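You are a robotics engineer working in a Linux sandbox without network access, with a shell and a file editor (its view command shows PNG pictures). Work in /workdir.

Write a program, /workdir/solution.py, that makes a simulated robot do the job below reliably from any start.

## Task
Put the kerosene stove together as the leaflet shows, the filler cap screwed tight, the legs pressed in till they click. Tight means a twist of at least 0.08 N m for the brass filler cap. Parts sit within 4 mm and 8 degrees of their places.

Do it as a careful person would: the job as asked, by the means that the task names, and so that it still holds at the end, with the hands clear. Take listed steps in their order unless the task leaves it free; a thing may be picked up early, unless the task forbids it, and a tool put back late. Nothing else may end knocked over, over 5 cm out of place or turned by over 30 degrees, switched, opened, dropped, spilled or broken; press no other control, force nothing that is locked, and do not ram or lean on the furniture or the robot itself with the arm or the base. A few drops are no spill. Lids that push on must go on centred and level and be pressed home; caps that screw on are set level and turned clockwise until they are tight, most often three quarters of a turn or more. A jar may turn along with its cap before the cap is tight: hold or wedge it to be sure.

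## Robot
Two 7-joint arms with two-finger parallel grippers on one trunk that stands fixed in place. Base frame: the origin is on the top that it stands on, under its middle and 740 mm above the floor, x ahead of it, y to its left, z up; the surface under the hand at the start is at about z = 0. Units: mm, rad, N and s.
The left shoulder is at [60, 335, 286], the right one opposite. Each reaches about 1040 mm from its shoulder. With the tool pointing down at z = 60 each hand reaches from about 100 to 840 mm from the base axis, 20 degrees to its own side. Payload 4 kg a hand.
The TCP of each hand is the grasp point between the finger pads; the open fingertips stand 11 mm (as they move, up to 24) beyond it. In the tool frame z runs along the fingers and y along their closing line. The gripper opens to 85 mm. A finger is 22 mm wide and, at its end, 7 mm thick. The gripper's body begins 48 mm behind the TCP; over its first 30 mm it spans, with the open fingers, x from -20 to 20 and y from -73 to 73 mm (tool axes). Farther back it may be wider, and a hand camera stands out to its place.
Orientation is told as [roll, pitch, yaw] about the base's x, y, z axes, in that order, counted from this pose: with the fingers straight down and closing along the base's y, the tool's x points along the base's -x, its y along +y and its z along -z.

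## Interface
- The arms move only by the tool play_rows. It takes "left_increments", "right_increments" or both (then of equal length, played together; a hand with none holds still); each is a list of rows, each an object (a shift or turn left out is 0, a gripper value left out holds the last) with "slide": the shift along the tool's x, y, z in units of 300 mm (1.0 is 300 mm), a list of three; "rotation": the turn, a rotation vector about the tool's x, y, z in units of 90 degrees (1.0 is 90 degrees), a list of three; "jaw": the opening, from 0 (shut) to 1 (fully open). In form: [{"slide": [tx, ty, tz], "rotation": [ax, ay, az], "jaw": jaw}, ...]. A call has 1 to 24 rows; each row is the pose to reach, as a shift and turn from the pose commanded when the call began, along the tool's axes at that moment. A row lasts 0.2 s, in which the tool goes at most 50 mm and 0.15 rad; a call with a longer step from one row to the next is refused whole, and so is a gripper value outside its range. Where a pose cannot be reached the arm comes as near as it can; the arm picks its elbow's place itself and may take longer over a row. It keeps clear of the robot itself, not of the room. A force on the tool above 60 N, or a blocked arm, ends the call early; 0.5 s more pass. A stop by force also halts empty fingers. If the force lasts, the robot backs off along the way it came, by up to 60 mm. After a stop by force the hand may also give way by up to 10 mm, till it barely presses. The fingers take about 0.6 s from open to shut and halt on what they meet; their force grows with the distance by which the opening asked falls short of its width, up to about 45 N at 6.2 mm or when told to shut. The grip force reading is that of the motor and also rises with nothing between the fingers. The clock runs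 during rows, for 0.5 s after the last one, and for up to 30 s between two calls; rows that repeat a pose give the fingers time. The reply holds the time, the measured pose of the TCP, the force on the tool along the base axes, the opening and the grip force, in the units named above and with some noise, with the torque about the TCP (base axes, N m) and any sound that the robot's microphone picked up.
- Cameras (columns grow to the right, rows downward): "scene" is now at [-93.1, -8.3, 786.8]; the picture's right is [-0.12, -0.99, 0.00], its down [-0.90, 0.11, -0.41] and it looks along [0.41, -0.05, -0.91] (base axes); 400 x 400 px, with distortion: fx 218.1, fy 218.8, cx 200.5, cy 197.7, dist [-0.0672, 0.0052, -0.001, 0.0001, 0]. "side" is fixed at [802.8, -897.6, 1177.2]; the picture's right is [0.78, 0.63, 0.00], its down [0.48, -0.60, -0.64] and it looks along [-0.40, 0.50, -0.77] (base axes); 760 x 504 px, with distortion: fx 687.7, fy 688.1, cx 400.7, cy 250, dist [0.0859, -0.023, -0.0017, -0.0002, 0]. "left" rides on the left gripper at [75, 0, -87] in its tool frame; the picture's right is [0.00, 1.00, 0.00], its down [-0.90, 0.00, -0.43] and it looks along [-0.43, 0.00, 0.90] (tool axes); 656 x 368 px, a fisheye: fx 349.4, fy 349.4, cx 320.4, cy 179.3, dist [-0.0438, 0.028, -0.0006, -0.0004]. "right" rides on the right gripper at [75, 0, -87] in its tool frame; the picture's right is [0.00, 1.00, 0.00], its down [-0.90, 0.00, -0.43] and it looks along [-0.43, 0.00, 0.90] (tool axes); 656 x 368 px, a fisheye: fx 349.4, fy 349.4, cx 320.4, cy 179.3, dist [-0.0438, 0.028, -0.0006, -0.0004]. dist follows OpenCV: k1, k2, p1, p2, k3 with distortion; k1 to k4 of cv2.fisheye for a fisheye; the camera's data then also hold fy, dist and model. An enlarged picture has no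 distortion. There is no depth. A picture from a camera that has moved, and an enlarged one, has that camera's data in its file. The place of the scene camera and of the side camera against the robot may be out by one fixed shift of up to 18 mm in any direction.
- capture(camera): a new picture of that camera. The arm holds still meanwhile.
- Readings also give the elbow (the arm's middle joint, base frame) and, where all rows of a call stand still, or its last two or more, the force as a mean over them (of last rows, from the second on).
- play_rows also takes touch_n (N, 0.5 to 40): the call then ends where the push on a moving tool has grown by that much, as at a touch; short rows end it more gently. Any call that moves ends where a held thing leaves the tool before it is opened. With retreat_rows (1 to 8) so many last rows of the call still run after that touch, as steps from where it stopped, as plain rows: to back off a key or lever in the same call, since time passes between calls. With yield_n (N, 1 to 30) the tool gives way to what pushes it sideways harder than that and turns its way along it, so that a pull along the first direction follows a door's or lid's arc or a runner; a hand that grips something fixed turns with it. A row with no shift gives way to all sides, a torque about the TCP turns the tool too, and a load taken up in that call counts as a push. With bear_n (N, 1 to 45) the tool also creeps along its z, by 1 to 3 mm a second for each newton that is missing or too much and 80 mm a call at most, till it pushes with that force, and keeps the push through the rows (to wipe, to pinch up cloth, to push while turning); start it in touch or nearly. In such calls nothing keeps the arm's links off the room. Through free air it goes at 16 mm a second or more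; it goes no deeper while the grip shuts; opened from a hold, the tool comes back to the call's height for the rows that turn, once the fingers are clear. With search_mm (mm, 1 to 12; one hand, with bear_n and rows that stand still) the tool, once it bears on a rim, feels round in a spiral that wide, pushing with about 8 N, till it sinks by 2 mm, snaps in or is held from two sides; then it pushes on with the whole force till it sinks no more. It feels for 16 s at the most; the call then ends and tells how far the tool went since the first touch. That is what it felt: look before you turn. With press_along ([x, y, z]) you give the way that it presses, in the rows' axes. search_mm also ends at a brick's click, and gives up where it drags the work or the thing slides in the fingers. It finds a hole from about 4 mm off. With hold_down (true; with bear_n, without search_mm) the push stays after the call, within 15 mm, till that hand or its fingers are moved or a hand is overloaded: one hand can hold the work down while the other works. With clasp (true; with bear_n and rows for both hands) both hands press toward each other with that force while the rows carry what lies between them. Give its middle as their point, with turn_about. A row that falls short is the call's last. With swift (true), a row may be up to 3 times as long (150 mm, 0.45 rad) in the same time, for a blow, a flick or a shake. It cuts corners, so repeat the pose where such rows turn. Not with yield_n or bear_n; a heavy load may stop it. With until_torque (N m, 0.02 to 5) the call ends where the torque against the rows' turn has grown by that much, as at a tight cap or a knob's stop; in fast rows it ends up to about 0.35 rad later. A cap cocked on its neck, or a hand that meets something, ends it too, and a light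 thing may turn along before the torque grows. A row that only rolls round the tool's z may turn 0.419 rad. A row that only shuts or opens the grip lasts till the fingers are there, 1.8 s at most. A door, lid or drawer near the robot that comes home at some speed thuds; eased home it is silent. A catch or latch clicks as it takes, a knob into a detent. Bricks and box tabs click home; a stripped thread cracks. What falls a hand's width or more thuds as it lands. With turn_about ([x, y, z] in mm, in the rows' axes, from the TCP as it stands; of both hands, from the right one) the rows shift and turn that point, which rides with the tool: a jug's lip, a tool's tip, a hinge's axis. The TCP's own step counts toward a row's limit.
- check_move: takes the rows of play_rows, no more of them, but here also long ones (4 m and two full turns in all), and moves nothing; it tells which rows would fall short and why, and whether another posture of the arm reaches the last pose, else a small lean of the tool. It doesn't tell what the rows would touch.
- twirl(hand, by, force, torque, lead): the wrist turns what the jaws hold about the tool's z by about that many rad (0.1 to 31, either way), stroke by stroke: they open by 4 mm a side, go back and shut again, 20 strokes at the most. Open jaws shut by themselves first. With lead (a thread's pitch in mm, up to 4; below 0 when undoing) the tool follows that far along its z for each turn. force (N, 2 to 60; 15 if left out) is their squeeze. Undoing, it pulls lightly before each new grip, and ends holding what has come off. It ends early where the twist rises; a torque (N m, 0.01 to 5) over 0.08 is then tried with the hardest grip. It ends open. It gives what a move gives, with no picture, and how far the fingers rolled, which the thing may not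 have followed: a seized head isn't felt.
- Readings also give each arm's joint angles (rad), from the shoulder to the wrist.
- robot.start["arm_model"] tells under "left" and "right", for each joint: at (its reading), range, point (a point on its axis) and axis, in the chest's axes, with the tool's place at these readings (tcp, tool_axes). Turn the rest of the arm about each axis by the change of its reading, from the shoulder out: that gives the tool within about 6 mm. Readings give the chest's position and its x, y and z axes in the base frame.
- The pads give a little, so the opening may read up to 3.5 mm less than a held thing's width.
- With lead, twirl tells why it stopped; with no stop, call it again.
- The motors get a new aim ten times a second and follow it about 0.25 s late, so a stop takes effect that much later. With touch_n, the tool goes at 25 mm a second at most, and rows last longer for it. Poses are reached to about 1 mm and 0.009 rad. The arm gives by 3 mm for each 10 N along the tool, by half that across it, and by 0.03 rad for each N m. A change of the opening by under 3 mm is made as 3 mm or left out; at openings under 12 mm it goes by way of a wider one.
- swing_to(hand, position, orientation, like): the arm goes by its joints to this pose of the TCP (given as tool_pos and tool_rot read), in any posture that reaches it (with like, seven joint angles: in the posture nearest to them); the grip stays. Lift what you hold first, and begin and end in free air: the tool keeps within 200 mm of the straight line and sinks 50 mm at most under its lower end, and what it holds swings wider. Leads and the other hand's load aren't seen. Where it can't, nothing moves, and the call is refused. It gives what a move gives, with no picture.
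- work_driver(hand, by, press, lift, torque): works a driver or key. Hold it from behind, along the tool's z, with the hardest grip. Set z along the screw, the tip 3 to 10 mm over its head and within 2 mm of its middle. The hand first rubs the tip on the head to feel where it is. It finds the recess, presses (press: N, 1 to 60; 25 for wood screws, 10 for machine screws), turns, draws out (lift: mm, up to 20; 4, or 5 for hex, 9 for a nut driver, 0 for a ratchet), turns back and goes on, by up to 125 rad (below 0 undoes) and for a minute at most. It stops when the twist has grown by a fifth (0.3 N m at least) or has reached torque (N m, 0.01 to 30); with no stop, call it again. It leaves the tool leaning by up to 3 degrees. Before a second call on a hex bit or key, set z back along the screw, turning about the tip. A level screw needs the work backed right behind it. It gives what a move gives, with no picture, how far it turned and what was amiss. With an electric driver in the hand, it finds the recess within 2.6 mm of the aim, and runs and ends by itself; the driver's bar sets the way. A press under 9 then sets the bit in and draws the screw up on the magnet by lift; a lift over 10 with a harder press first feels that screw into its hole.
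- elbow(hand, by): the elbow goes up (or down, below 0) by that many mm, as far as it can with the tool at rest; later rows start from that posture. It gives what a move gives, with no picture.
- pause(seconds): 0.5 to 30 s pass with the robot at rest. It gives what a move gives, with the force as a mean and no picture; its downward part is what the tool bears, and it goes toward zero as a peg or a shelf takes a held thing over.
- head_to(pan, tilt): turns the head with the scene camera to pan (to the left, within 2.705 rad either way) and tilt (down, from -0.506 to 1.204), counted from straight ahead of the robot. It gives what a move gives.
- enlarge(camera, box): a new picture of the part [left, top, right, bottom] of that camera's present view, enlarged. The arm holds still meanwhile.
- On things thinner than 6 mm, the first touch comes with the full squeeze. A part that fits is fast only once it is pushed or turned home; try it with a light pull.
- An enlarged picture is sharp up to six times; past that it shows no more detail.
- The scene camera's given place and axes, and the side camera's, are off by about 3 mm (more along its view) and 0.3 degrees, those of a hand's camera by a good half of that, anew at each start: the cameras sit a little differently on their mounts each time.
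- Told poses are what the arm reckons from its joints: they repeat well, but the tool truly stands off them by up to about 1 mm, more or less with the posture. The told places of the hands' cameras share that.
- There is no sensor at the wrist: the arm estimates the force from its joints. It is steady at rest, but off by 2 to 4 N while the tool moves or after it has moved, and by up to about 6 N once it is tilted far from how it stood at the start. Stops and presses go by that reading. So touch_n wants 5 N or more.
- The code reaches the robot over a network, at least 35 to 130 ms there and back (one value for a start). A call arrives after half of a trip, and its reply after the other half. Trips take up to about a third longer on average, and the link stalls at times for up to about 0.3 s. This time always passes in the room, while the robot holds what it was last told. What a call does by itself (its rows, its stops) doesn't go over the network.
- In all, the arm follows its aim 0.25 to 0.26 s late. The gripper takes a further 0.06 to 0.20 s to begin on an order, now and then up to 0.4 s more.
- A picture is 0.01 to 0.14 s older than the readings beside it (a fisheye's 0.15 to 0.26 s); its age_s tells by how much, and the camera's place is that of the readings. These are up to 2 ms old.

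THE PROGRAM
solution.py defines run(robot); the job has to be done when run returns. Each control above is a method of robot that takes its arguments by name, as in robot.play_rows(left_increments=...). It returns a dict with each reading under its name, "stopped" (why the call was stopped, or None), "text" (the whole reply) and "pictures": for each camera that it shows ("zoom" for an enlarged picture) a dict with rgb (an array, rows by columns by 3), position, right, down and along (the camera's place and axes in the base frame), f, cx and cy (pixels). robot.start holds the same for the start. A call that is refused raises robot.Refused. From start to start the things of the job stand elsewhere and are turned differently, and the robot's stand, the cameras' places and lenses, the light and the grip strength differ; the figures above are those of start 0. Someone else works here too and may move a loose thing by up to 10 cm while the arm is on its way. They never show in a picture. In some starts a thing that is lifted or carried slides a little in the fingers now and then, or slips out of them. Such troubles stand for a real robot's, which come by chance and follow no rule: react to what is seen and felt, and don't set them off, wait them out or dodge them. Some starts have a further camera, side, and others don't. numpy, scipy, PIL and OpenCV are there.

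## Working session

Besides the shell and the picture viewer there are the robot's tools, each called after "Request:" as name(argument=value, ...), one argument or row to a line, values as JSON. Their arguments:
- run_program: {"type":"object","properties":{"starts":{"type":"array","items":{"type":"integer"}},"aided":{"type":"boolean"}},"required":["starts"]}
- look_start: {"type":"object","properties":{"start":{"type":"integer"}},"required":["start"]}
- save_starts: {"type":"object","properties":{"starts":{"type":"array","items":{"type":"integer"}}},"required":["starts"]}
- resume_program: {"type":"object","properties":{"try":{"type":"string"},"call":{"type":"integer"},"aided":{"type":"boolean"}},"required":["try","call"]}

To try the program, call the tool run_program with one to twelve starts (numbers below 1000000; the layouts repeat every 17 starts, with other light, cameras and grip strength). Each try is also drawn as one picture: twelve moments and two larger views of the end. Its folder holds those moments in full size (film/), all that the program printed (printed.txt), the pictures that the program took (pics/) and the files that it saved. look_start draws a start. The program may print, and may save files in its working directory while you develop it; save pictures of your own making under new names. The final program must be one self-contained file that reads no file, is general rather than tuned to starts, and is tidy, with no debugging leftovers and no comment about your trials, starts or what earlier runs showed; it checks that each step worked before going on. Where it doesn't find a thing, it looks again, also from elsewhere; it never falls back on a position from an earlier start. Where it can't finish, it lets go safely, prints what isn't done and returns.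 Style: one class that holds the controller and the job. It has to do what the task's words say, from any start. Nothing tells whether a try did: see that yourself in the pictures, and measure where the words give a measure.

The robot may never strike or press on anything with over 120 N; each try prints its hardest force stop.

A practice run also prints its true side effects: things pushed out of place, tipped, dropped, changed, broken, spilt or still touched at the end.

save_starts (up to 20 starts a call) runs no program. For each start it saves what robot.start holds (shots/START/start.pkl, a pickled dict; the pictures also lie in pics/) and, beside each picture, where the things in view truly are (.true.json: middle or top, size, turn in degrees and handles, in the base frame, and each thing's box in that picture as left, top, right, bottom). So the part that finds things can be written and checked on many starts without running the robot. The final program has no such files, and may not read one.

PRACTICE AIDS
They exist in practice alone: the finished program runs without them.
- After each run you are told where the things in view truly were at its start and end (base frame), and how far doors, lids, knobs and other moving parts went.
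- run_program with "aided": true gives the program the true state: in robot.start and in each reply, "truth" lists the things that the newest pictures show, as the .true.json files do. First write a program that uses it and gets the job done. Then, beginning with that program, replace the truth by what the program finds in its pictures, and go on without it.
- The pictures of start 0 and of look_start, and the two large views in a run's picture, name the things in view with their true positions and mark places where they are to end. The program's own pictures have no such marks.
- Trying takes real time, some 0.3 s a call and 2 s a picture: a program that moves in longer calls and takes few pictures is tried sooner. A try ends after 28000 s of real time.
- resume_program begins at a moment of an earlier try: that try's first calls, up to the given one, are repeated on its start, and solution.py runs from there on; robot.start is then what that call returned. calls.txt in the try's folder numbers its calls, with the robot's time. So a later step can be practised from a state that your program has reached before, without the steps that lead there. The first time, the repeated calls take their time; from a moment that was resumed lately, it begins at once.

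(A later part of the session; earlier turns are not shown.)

```bash
cd /workdir/dev; cat src/e_class.py
```

```text
# ---------------------------------------------------------------- the job

class StoveBuilder:
    """Drives both arms to put the stove together."""

    def __init__(self, robot):
        self.robot, self.now = robot, robot.start
        self.arms = {hand: arm_geometry(self.now["arm_model"][hand], self.now["chest position"]) for hand in HANDS}
        self.pillars = {hand: arm_things(arm, np.zeros(7))[:2] for hand, arm in self.arms.items()}
        self.lenses = {hand: self.now["pictures"][hand] for hand in HANDS}
        self.mounts = {hand: inverse(self.tool(hand)) @ camera_pose(self.lenses[hand]) for hand in HANDS}
        self.corrections = {hand: np.eye(4) for hand in HANDS}
        self.calibrated = set()
        self.table = table_outline(self.now["pictures"]["scene"])
        self.bounds = elbow_room(self.table)
        self.tank, self.things, self.lost = new_thing("tank"), [], []
        self.held, self.way_out = dict.fromkeys(HANDS), dict.fromkeys(HANDS, Z)
        self.steps = [Record(kind=kind, base=base, place=place, depth=depth, part=None, done=False, tries=0, seconds=0)
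                      for kind, base, place, depth in STEPS]
        self.goals, self.shunned, self.phantoms = [], [], []
        self.trail = {hand: [] for hand in HANDS}
        self.moved, self.snapped = True, False

    # ------------------------------------------------------------ readings and moves

    def act(self, control, **arguments):
        """Call a control that moves something, keep its readings, and see that no load has slipped out."""
        self.now = getattr(self.robot, control)(**arguments)
        self.moved = control != "pause"
        self.snapped |= "snap" in self.now["text"]
        for hand, part in self.held.items():
            if part:
                part.pose = self.tool(hand) @ part.in_hand
                if self.opening(hand) < 0.4 * part.grip.width:
                    self.held[hand] = None
                    self.lose(part)
                    raise RuntimeError(f"the {part.kind} slipped out of the {hand} hand")
        return self.now

    def attempt(self, step, *arguments):
        """Whether a step works.  If not, the pose last gone to is shunned from then on."""
        try:
            step(*arguments)
        except (RuntimeError, ValueError, LookupError, self.robot.Refused) as trouble:
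            print(trouble)
            self.shunned += self.goals[-1:]
            return False
        return True

    def dislike(self, hand, tool):
        """A cost for tool poses near or under those at which something went wrong, and more if turned alike."""
        return sum(1 + 2 * (np.abs(pose - tool)[:3, :3].max() < 0.4) for side, pose in self.shunned
                   if side == hand and np.linalg.norm((pose - tool)[:2, 3]) < 30)

    def tool(self, hand):
        rotation = Rotation.from_euler("xyz", self.now[hand + "_tool_rot"]).as_matrix() @ DOWN
        return frame(self.now[hand + "_tool_pos"], rotation)

    def joints(self, hand):
        return np.array(self.now[hand + "_joint angles"])

    def opening(self, hand):
        return self.now[hand + "_gripper_width"]

    def rows(self, hand, goal, step):
        """Rows that take the tool straight to a pose, with steps of at most that many mm."""
        move = inverse(self.tool(hand)) @ goal
        rotation = Rotation.from_matrix(move[:3, :3]).as_rotvec()
        count = int(min(24, max(np.linalg.norm(move[:3, 3]) / step, np.linalg.norm(rotation) / 0.12) + 1))
        return [{"slide": (move[:3, 3] * part / 300).tolist(), "rotation": (rotation * part / (np.pi / 2)).tolist()}
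                for part in np.arange(1, count + 1) / count]

    def line(self, hand, goal, step=30.0, **options):
        """Move straight to a pose.  Gives why the move was stopped, or None."""
        return self.act("play_rows", **{hand + "_increments": self.rows(hand, goal, step)}, **options)["stopped"]

    def reach(self, hand, goal, tolerance=2.0, point=(0, 0, 0)):
        """Move straight to a pose through free air, and correct till a point of the tool frame is there."""
        for _ in range(4):
            tool = self.tool(hand)
            miss = carried(goal, point) - carried(tool, point)
            askew = Rotation.from_matrix(goal[:3, :3] @ tool[:3, :3].T).magnitude() > 0.013
            if not askew and np.linalg.norm(miss * (1, 1, 0.4)) < tolerance:
                return
            wary = {"touch_n": 14} if self.held[hand] and miss[2] < 5 else {}
            gain = 1 if np.abs(miss).max() > 1.2 else 0.7
            stopped = self.line(hand, goal if askew else shifted(tool, gain * miss), **wary)
            if stopped:
                raise RuntimeError(f"the {hand} hand was stopped: {stopped}")
        if np.linalg.norm(self.tool(hand)[:3, 3] - goal[:3, 3]) > 4:
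            raise RuntimeError(f"the {hand} hand fell short")

    def push(self, hand, shift, step, touch):
        """Go straight by a shift until the force has grown by touch.  Gives how many mm were left."""
        goal = shifted(self.tool(hand), shift)
        self.line(hand, goal, step, touch_n=touch)
        return (goal - self.tool(hand))[:3, 3] @ unit(shift)

    def roll(self, hand, angle, step, lead=0.0):
        """Turn the tool about its z, following a thread of that lead."""
        angles = np.linspace(0, angle, int(abs(angle) / step) + 2)[1:]
        rows = [{"slide": [0, 0, lead * part / (2 * np.pi) / 300], "rotation": [0, 0, part / (np.pi / 2)]}
                for part in angles.tolist()]
        if self.act("play_rows", **{hand + "_increments": rows})["stopped"]:
            raise RuntimeError(f"the {hand} hand was stopped: {self.now['stopped']}")

    def set_jaw(self, hand, opening):
        self.act("play_rows", **{hand + "_increments": [{"jaw": float(np.clip(opening / 85, 0, 1))}] * 2})

    # ------------------------------------------------------------ paths

    def body(self, hand):
        """An arm's links and its gripper as things."""
        gripper = Record(kind="hand", model=hand_model(round(self.opening(hand))), pose=self.tool(hand))
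        return arm_things(self.arms[hand], self.joints(hand)) + [gripper]

    def standing(self, *but):
        """The things that are in no hand, but for those named."""
        return [thing for thing in self.things if not any(thing is other for other in (*but, *self.held.values()))]

    def of_kind(self, kind):
        return [thing for thing in self.things if thing.kind == kind]

    def stove(self, *but):
        """The tank and the parts that are on it, but for those named."""
        return [self.tank] + [thing for thing in self.standing(self.tank, *but) if thing.fitted]

    def floor(self):
        """The height above which the hands miss the things whose places are not known."""
        return max((sought.model.high[2] + 20 for sought in self.lost), default=0.0)

    def from_walls(self, places):
        """For each set of places of an arm's joints, how far the arm stays inside its bounds."""
        return -(outside(self.bounds, places[:, 3:]) + (58, 52, 52, 100, 75)).max(1)

    def room(self, hand, joints, other_arm, floor=0.0):
        """The least distances from an arm and its load in the postures: to things, and to the robot or the walls."""
        places, tools = forward(self.arms[hand], joints)
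        points = hand_model(round(self.opening(hand))).skin[::5]
        if self.held[hand]:
            points = np.vstack([points, carried(self.held[hand].in_hand, self.held[hand].model.skin[::5])])
        points, things, robot = carried(tools, points), self.standing(), [MAST, *other_arm]
        balls, radii = arm_balls(places)
        return np.array([
            min(gap(points, things), gap(balls[:, 6:], things, radii[6:]), points[..., 2].min() - floor),
            min(gap(points, [self.pillars[hand][0], *robot], 8.0), gap(balls[:, 6:], robot, radii[6:] + 8),
                self.from_walls(places).min())])

    def posture(self, hand, tool, near):
        """The handiest joint angles for a tool pose when coming from others, and their cost."""
        joints, cost = postures(self.arms[hand], tool)
        if len(joints):
            cost = cost + np.abs(joints - near) @ (0.2, 0.2, 0.2, 0.2, 0.2, 0.2, 0.1)
            cost[self.from_walls(forward(self.arms[hand], joints)[0]) < 15] = np.inf
        return (joints[cost.argmin()], cost.min()) if np.isfinite(cost).any() else (None, np.inf)

    def sweep(self, first, last):
        """The postures that a swing goes through."""
        return np.linspace(first, last, int(np.abs(last - first) @ (25, 25, 15, 20, 12, 12, 6)) + 2)

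    def route(self, hand, here, goal, other_arm):
        """A free way from a posture to a tool pose: how far to rise first, and the postures to swing through."""
        start, at_start = forward(self.arms[hand], here)[1][0], self.room(hand, here, other_arm)
        shoulder = self.arms[hand].points[1]
        middle = (start[:3, 3] + goal[:3, 3]) / 2 - shoulder
        detours = [None] + [tool_pose(shoulder + polar(400, np.arctan2(middle[1], middle[0]) * share, 90), yaw)
                            for share in (1, 0) for yaw in (np.pi, np.pi / 2, -np.pi / 2)]
        for detour in detours + self.trail[hand][-2:]:
            close = []
            for height in np.arange(min(start[2, 3], goal[2, 3]), 420, 30):
                rise, above = max(0, height - start[2, 3]), shifted(goal, Z * max(0, height - goal[2, 3]))
                stops = [here if rise < 1 else self.posture(hand, shifted(start, rise * Z), here)[0]]
                for pose in (detour, above, goal):
                    if pose is not None and stops[-1] is not None:
                        stops.append(self.posture(hand, pose, stops[-1])[0])
                if stops[-1] is None or np.abs(stops[-1] - stops[-2])[[3, 5, 6]].max() > 1.2:
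                    continue
                up, *swings, down = (self.sweep(a, b) for a, b in zip([here, *stops], stops))
                at_goal = np.maximum(self.room(hand, stops[-1], other_arm), (-np.inf, 4))
                at_ends = self.room(hand, np.vstack([up, down]), other_arm)
                if any(at_ends < np.minimum(np.minimum(at_start, at_goal) - 1, 4)):
                    break
                free = self.room(hand, np.vstack(swings), other_arm, self.floor())
                if free[0] > 1 and all(free > np.minimum(at_ends - 1.5, 14)):
                    close.append((free[0], rise, swings))
                    if free[0] > 14:
                        break
            if close:
                return max(close, key=lambda way: way[0])[1:]
        return None

    def can_get(self, hand, here, goal):
        """Whether there is a way from a posture to a tool pose once the other arm has moved aside."""
        return self.route(hand, here, goal, self.pillars[OTHER[hand]]) is not None

    def travel(self, hand, goal):
        """Bring the tool to a pose by a free way, moving the other arm aside if need be."""
        self.goals.append((hand, goal))
        route = self.route(hand, self.joints(hand), goal, self.body(OTHER[hand]))
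        if route is None:
            self.park(OTHER[hand], goal)
            route = self.route(hand, self.joints(hand), goal, self.body(OTHER[hand]))
        if route is None:
            raise RuntimeError(f"the {hand} hand has no free way")
        self.follow(hand, route, goal)

    def swing(self, hand, first, last):
        """Go from one posture to another by the joints or, where the robot will not, in short straight moves."""
        tools = forward(self.arms[hand], np.linspace(first, last, int(np.abs(last - first).max() / 0.2) + 2))[1]
        angles = Rotation.from_matrix(tools[-1, :3, :3] @ DOWN).as_euler("xyz")
        try:
            self.act("swing_to", hand=hand, position=tools[-1, :3, 3].tolist(), orientation=angles.tolist(),
                     like=last.tolist())
        except self.robot.Refused:
            for tool in tools[1:]:
                self.reach(hand, tool, 5.0)
        else:
            if self.now["stopped"]:
                raise RuntimeError(f"the {hand} hand was stopped: {self.now['stopped']}")

    def follow(self, hand, route, goal):
        """Go along a route and on to its goal."""
        rise, paths = route
        self.trail[hand].append(self.tool(hand))
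        self.reach(hand, shifted(self.tool(hand), rise * Z), 5.0)
        for path in paths:
            stops = np.linspace(path[0], path[-1], int(np.abs(path[-1] - path[0])[:6].max() / 1.1) + 2)
            for first, last in zip(stops, stops[1:]):
                self.swing(hand, first, last)
        self.reach(hand, goal, 3.0)

    def park(self, hand, *busy):
        """Take an arm up and away from the stove and from the poses that the other one needs."""
        other_arm, shoulder, choices = self.body(OTHER[hand]), self.arms[hand].points[1], []
        avoided = np.array([pose[:3, 3] for pose in busy] + [thing.pose[:3, 3] for thing in self.of_kind("tank")])
        for bearing in np.arange(-30, 106, 15) * DEG * np.sign(shoulder[1]):
            for radius in (260, 340):
                place = shoulder + polar(radius, bearing, 105)
                apart = np.linalg.norm((avoided.reshape(-1, 3) - place)[:, :2], axis=1).min(initial=420)
                for yaw in np.arange(0, 360, 45) * DEG:
                    tool = tool_pose(place, yaw)
                    joints, cost = self.posture(hand, tool, self.joints(hand))
                    if joints is not None and self.room(hand, joints, other_arm).min() > 15:
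                        choices.append((cost - apart / 60, len(choices), tool))
        for _, _, tool in sorted(choices)[:15]:
            route = self.route(hand, self.joints(hand), tool, other_arm)
            if route:
                return self.follow(hand, route, tool)
        raise RuntimeError(f"the {hand} arm cannot get out of the way")

    def take_turn(self, hand, *busy):
        """See that the other arm leaves this one room at the stove and at the poses, letting it out if need be."""
        other = OTHER[hand]
        tool = self.tool(other)
        places = [pose[:3, 3] for pose in busy] + [thing.pose[:3, 3] for thing in self.of_kind("tank")]
        in_the_way = tool[2, 3] < 330 or any(np.linalg.norm((place - tool[:3, 3])[:2]) < 300 for place in places)
        if in_the_way and not self.attempt(self.park, other, *busy):
            self.park(hand, tool, *busy)
            self.park(other, *busy)

    # ------------------------------------------------------------ looking

    def eye(self, hand, tool):
        """The pose of a hand's camera at a tool pose."""
        return tool @ self.mounts[hand] @ self.corrections[hand]

    def view(self, hand, points=None):
        """A picture of a hand's camera: all of it, or enlarged around some points."""
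        if self.moved:
            self.act("pause", seconds=0.5)
        if points is None:
            picture, scale = self.robot.capture(camera=hand)["pictures"][hand], 1.0
< truncated lines 275-277 >
...     scale = min(1.0, np.linalg.norm(points.mean(0) - picture["position"]) / picture["f"] / FINEST)
        robot = [MAST, *self.body(OTHER[hand]), *[self.body(hand)[k] for k in (0, 1, 4)]]
        return Record(rgb=cv2.resize(picture["rgb"], None, fx=scale, fy=scale, interpolation=cv2.INTER_AREA),
                      pose=camera_pose(picture) @ self.corrections[hand], f=picture["f"] * scale,
                      centre=(picture["cx"] * scale - 0.5, picture["cy"] * scale - 0.5), robot=robot, cache={},
                      fisheye=picture["dist"] if picture.get("model") == "fisheye" else None)

    def window(self, hand, points):
        """The box of a hand camera's picture that holds the points."""
        lens = self.lenses[hand]
        whole = Record(pose=self.eye(hand, self.tool(hand)), f=lens["f"], centre=(lens["cx"], lens["cy"]),
                       fisheye=lens["dist"])
        pixels, size = project(whole, points), np.array(lens["rgb"].shape[1::-1])
        low, high = np.clip(pixels.min(0), 0, size), np.clip(pixels.max(0), 0, size)
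        half = np.minimum(max((high - low).max() / 2 + 6, 50), size / 2)
        middle = np.clip((low + high) / 2, half, size - half)
        return [int(value) for value in (*(middle - half), *(middle + half))]

    def around(self, thing, margin):
        """Points that span a thing and a margin around it."""
        return np.vstack([surface(thing)[::3] + margin * way for way in (X, -X, Y, -Y)])

    def vantage(self, target, spot, hands=HANDS, sides=()):
        """The hand and tool pose that best bring a target, in plain sight, to a spot of the tool frame.

        It is seen from above, or from one of the directions given as sides.
        """
        choices = []
        for hand in hands:
            for lean in np.array([0, -20, 20, -40, 40]) * DEG:
                for yaw in np.arange(0, 360, 30) * DEG:
                    tool = tool_pose(target, yaw, lean) @ frame(-np.array(spot))
                    joints, cost = self.posture(hand, tool, self.joints(hand))
                    if joints is not None:
                        sight = self.eye(hand, tool)[:3, 3] - target
                        cost += min((8 * angle_between(sight, side) for side in sides),
                                    default=2 * angle_between(sight, Z))
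                        cost += np.linalg.norm(target - self.arms[hand].points[1]) / 150 + self.dislike(hand, tool)
                        choices.append((cost, len(choices), hand, tool, joints))
        probes = target + np.array([(0, 0, 0), (12, 0, 0), (-12, 0, 0), (0, 12, 0), (0, -12, 0)])
        blockers = [MAST, *self.standing(), *(pillar[0] for pillar in self.pillars.values())]
        for _, _, hand, tool, joints in sorted(choices):
            if self.room(hand, joints, self.pillars[OTHER[hand]], self.floor()).min() > 20 \
                    and hidden(probes, self.eye(hand, tool)[:3, 3], blockers).mean() < 0.5 \
                    and self.can_get(hand, self.joints(hand), tool):
                return hand, tool
        return None, None

    def go_to_see(self, target, spot, hands=HANDS, sides=()):
        """Take a camera to a vantage on a target.  Gives its hand."""
        for _ in range(3):
            hand, tool = self.vantage(target, spot, hands, sides)
            if hand and self.attempt(self.take_turn, hand, tool, frame(target)) \
                    and self.attempt(self.travel, hand, tool):
                return hand
        raise RuntimeError("a place cannot be looked at")

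    def look_from(self, sides, target, distance, points):
        """An enlarged picture of some points, taken that far from a target and from one of the sides."""
        return self.view(self.go_to_see(target, (0, 0, distance), sides=sides), points)

    # ------------------------------------------------------------ finding things

    def overlook(self, near=None):
        """Pictures of the table from high up and from a place outward, each of what the earlier ones show least."""
        spots = grid(self.table, 50) + 15 * Z
        interest = np.ones(len(spots))
        if near is not None:
            interest = 0.02 + np.exp(-((spots - near)[:, :2] ** 2).sum(1) / 120 ** 2)
        closeness = np.exp(-((spots[:, None] - spots) ** 2).sum(2) / (200 if near is None else 90) ** 2)
        for _ in range(22):
            best = (closeness @ interest).argmax()
            interest = interest * (1 - 0.6 * closeness[best])
            hand, tool = self.vantage(spots[best], (-90, 0, 345))
            if hand and self.attempt(self.travel, hand, tool):
                view = self.view(hand)
                interest = interest * (1 - 0.9 * clarity(view, spots, self.things))
                yield view

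    def find(self, sought, views, more):
        """Whether some pictures of the table, or else more, show a lost group, and a closer look bears that out."""
        batch = list(views)
        while True:
            guesses = [guess for view in batch for guess in search(sought, [view], self.things, self.table)
                       if guess.merit > SURE / 2 and guess.shown > 0.6]
            fresh = (guess for guess in sorted(guesses, key=lambda guess: -guess.merit)
                     if all(np.linalg.norm(middle(guess) - middle(tried)) > 20 for tried in sought.tried))
            for guess in islice(fresh, min(len(batch) + 1, 3)):
                sought.tried.append(guess)
                if self.attempt(self.examine, sought, guess):
                    return True
            batch = list(islice(more, 1))
            if not batch:
                return False
            views += batch

    def admit(self, found, pose):
        """Note a lost group as being at a pose."""
        self.things += found.members
        self.lost = [sought for sought in self.lost if sought is not found]
        for member, place in zip(found.members, found.places):
            member.pose = pose @ place
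            if member.kind in REVERSIBLE and member.pose[2, 2] < -0.1:
                member.pose = upended(member)

    def close_sight(self, sought, guess, across):
        """The best sight of a lost group near a guess, in a picture from above that leans either way along a line."""
        centre, size, lean = middle(guess), sought.model.size, 0.8 * np.append(across, 0)
        away = max(140 + size / 3, self.floor() + 60 - crown(guess)[2])
        view = self.look_from([Z + lean, Z - lean], crown(guess), away, self.around(guess, 20 + size / 8))
        poses = [twisted(guess.pose, np.array([0, 0, 0, 0, 0, yaw]), centre) for yaw in np.arange(0, 360, 60) * DEG]
        sights = [seen for seen in search(sought, [view], self.things, square(centre, 0.8 * size + 15), poses)
                  if seen.shown > 0.7 and np.linalg.norm(middle(seen) - centre) < 10 + size / 3
                  and outside(self.table, middle(seen)) < -10]
        for seen in sights:
            seen.merit += max(seen.support - 0.6, 0) * (seen.merit > SURE / 3)
            seen.evidence = evidence([view], seen, self.things)
        least = 0.7 * max([SURE] + [seen.merit for seen in sights])
        sights = [seen for seen in sights if seen.merit > least]
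        if not sights:
            raise RuntimeError(f"no {sought.kind} is where one seemed to be")
        return max(sights, key=lambda seen: (seen.merit > SURE, seen.evidence))

    def examine(self, sought, guess):
        """Note a lost group if a close look at its broad side, and in doubt one from its end, bears out a guess."""
        spreads, axes = np.linalg.eigh(np.cov(surface(guess)[:, :2].T))
        seen = self.close_sight(sought, guess, axes[:, 0] * (spreads[1] > 1.6 * spreads[0]))
        if seen.merit < SURE * (1.5 if sought.model.size < 60 else 1.0):
            again = self.close_sight(sought, seen, axes[:, 1])
            if seen.merit + again.merit < 2 * SURE or np.linalg.norm(middle(again) - middle(seen)) > 8:
                raise RuntimeError(f"what seemed to be the {sought.kind} is not")
            seen = max(seen, again, key=lambda sight: sight.support)
        self.admit(sought, seen.pose)

    def hunt(self, sought, near):
        """Look from all round for a part that may lie on or against others near a place.  Notes the best sight."""
        if np.linalg.norm((near - middle(self.tank))[:2]) < 125:
            near = (near + 2 * middle(self.tank)) / 3
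        if any(np.linalg.norm((near - seen.hunted_at)[:2]) < 15 for seen in sought.sights):
            return
        radius = 115 + sought.model.size / 4
        around = [thing for thing in self.things if thing.kind != "leaflet"
                  and np.linalg.norm((middle(thing) - near)[:2]) < radius + 30]
        target = np.append(near[:2], max([crown(thing)[2] for thing in around], default=20))
        points = near * (1, 1, 0) + [polar(radius, angle, z) for angle in range(7) for z in (0, target[2] + 20)]
        views = [self.look_from([polar(0.7, angle * DEG, 1)], target, 200, points) for angle in (45, 135, 225, 315)]
        for view in views if around else ():
            register(view, around, self.standing(*around))
        guesses = [sought.pose, sought.members[0].origin]
        seen = search_anywhere(sought.model, views, self.things, self.table, near, radius, guesses)
        seen.merit *= 0.7 ** sum(np.linalg.norm(middle(seen) - place) < 12 for place in self.phantoms)
        seen.hunted_at = near
        sought.sights.append(seen)

    def miss(self, sought):
        """Note that a group of things has to be looked for."""
        self.things = [thing for thing in self.things if not any(thing is member for member in sought.members)]
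        self.lost.append(sought)

    def lose(self, part):
        """Note that a part has to be looked for by itself, and so have those that it bore."""
        self.miss(group([part]))
        if not part.strayed:
            part.missed_at = middle(part)
        part.fitted, part.strayed, part.block, part.relaid = False, False, None, 0
        for step in self.steps:
            if step.part is part:
                step.part, step.done = None, False
            elif step.part and step.base == part.kind:
                self.lose(step.part)

    def doubt(self, thing, trouble="is not where it was"):
        """Give up on a thing's place: first together with all that it stands on, the next time by itself."""
        if thing.strayed:
            self.phantoms.append(middle(thing))
        if thing is self.tank or (thing.fitted and not thing.doubts):
            self.miss(group(self.stove()))
        elif thing.block and not thing.doubts:
            self.miss(group([thing.block] + [pin for pin in self.things if pin.block is thing.block]))
        else:
            self.lose(thing)
        thing.doubts += 1
        raise RuntimeError(f"the {thing.kind} {trouble}")

    def pared(self, sought):
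        """What is left of a lost group once the parts that are in doubt are looked for by themselves."""
        self.admit(sought, sought.pose)
        first, *others = sought.members
        for member in others:
            if member.doubts and (member.fitted or member.block):
                self.lose(member)
        self.miss(group([first] + [member for member in others if member.fitted or member.block]))
        return self.lost[-1]

    def retrieve(self, sought):
        """Find a lost group again: near its last place, then all over the table, and a part also among other things."""
        pictures, part, can_fall = self.overlook(middle(sought)), sought.members[0], sought.kind in STANCES
        sought.stances, sought.tried, sought.sights = STANCES.get(sought.kind, sought.stances), [], []

        def unsure(merit):
            return all(seen.merit < merit for seen in sought.sights)

        if self.find(sought, [], islice(pictures, 2)):
            return
        if any(member.doubts for member in sought.members[1:]):
            return self.retrieve(self.pared(sought))
        if can_fall:
            self.attempt(self.hunt, sought, middle(sought))
        if (unsure(2 * SURE) or part.doubts > 1) and self.find(sought, [], pictures):
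            return
        likely = [self.tank, *sorted(sought.tried, key=lambda guess: -guess.merit)[:2]]
        for place in [part.missed_at, *map(middle, likely)]:
            if can_fall and unsure(2 * SURE):
                self.attempt(self.hunt, sought, place)
        if unsure(SURE):
            raise RuntimeError(f"the {sought.kind} cannot be found")
        self.admit(sought, max(sought.sights, key=lambda seen: seen.merit).pose)
        part.strayed = True

    def survey(self):
        """Look over the table and find what is on it: large things first, as bits of them resemble the small ones."""
        for hand in HANDS:
            self.set_jaw(hand, 85)
            self.line(hand, shifted(self.tool(hand), Z * max(0, 370 - self.tool(hand)[2, 3])))
        singles = ("ring", "wide tube", "narrow tube", "spreader", "cap", "rest", "rest", "rest")
        self.lost = [group([new_thing("leaflet")]), stand("leg"), group([self.tank]), stand("wick"),
                     *(group([new_thing(kind)]) for kind in singles)]
        leaflet, views, pictures = self.lost[0], [], self.overlook()
        for view in pictures:
            views.append(view)
            sights = search(leaflet, views, [], self.table) if len(views) >= 8 else []
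            if sights and sights[0].merit > SURE * 8 / len(views) and sights[0].shown > 0.8:
                break
        else:
            raise RuntimeError("the leaflet cannot be found")
        self.admit(leaflet, sights[0].pose)
        for sought in list(self.lost):
            if self.find(sought, views, pictures) and sought.kind == "tank":
                all(self.attempt(self.calibrate, hand) for hand in HANDS)

    def calibrate(self, hand):
        """Find how a camera truly sits on its hand, by turning it above the tank."""
        tank, sights = self.tank, []
        self.go_to_see(crown(tank), (0, 0, 190), [hand])
        wrist, others = self.joints(hand), self.standing(tank)
        for last in sorted((-2.0, 0.0, 2.0), key=lambda angle: -angle * np.sign(wrist[6])):
            joints = np.append(wrist[:6], last + 0.5 * np.sign(wrist[6]))
            self.travel(hand, forward(self.arms[hand], joints)[1][0])
            view = self.view(hand, carried(tank.pose, [polar(98, angle, 60) for angle in np.arange(0, 6.3, 0.4)]))
            seen = Record(model=tank.model, pose=tank.pose)
            if fit([view], seen, others, freedom_of([7 * X, 7 * Y, 4 * Z], [2 * DEG * Z])) > 0.3:
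                sights.append((view, seen))
        if len(sights) < 3:
            self.doubt(tank)
        tank.pose, change = hand_eye(sights, others, shifted(sights[-1][1].pose, -Z * sights[-1][1].pose[2, 3]))
        self.corrections[hand] = self.corrections[hand] @ change
        self.calibrated.add(hand)
```

```bash
cd /workdir/dev; cat s120b.py; cat off.py; nproc
```

```text
from s120 import *
for k in (3,4):
    b=world(); part=flat((303,91,0),179,k); b.things.append(part); lay=next(b.lays(part))
    print('stance',k,part.pose[:3,3],surface(part)[:,2].min(),surface(part)[:,2].max())
    for i,g in enumerate(GRIPS['rest']):
        if g.width<20: continue
        tool=part.pose@g.tool; tilt=angle_between(tool[:3,2],-Z)/DEG
        if tilt>70: continue
        low=carried(tool,hand_model(round(g.width)).skin)[:,2].min()
        out=[]
        for hand in HANDS:
            take=b.hold(hand,part,[part.pose],g,b.joints(hand),taking=True); put=None
            if take:
                db=b.posture(hand,shifted(take.tool,110*take.way),take.joints)[0]
                put=b.hold(hand,part,lay[0],g,db,lay[1])
            out.append((take and round(float(take.cost),1),put and (round(float(put.cost),1),round(float(put.pose[2,2]),1))))
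        print(i,g.width,'cost %.1f tilt %d low %.2f cam z %.2f'%(g.cost,tilt,low,tool[2,0]),'upright: tilt %d cam %.2f'%(angle_between(g.tool[:3,2],-Z)/DEG,g.tool[2,0]),out)
"""offline: load a checkpoint with the readings of the last view"""
import sys,pickle,glob,time,re
sys.path.insert(0,'/workdir/dev')
from stove import *
import stove
np.set_printoptions(precision=2,suppress=True,linewidth=200)
class Un(pickle.Unpickler):
    def persistent_load(s,k): return MODELS[k]
def upgrade(b):
    if not hasattr(b,'trail'):
        b.trail={h:[] for h in HANDS}; b.phantoms=[]
        for t in b.things+[m for s in b.lost for m in s.members]: t.missed_at=middle(t)
def load(run,call):
    d=sorted(glob.glob('/workdir/runs/%s*'%run))[0]
    b=StoveBuilder.__new__(StoveBuilder); vars(b).update(Un(open(d+'/ck%04d.pkl'%call,'rb')).load())
    b.dir=d; b.pillars={h:arm_things(a,np.zeros(7))[:2] for h,a in b.arms.items()}; b.bounds=elbow_room(b.table)
    vars(b).pop("floor",0)
    for t in b.things+[m for s in b.lost for m in s.members]: t.relaid=getattr(t,"relaid",0); t.doubts=getattr(t,"doubts",0); t.origin=getattr(t,"origin",t.pose)
    upgrade(b)
    if not hasattr(b,'now'): b.now=pickle.load(open(d+'/v%03d.pkl'%b.n,'rb'))['now']
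    return b
def view(b,n):
    v=Record(**pickle.load(open(b.dir+'/v%03d.pkl'%n,'rb'))); v.rgb=cv2.imdecode(v.png,1); v.cache={}
    old=b.now; b.now=v.now; v.robot=[MAST,*b.body(HANDS[v.hand=='left']),*[b.body(v.hand)[k] for k in (0,1,4)]]; b.now=old
    return v
def overlay(v,thing,others=(),scale=2,col=(255,255,0),img=None):
    if img is None: img=cv2.resize(np.clip((v.rgb/255.)**0.6*255,0,255).astype(np.uint8)[...,::-1],None,fx=scale,fy=scale,interpolation=cv2.INTER_CUBIC)
    pts,_=visible_outline(v,thing,list(others),4)
    for u in project(v,carried(thing.pose,pts)): cv2.circle(img,(int(round((u[0]+.5)*scale-.5)),int(round((u[1]+.5)*scale-.5))),1,col,-1)
    return img
def truth(v,name,near):
    return min((t for t in v.now['truth'] if name in t['name']),key=lambda t:np.linalg.norm(np.array(t['centre'])-near))
2
```

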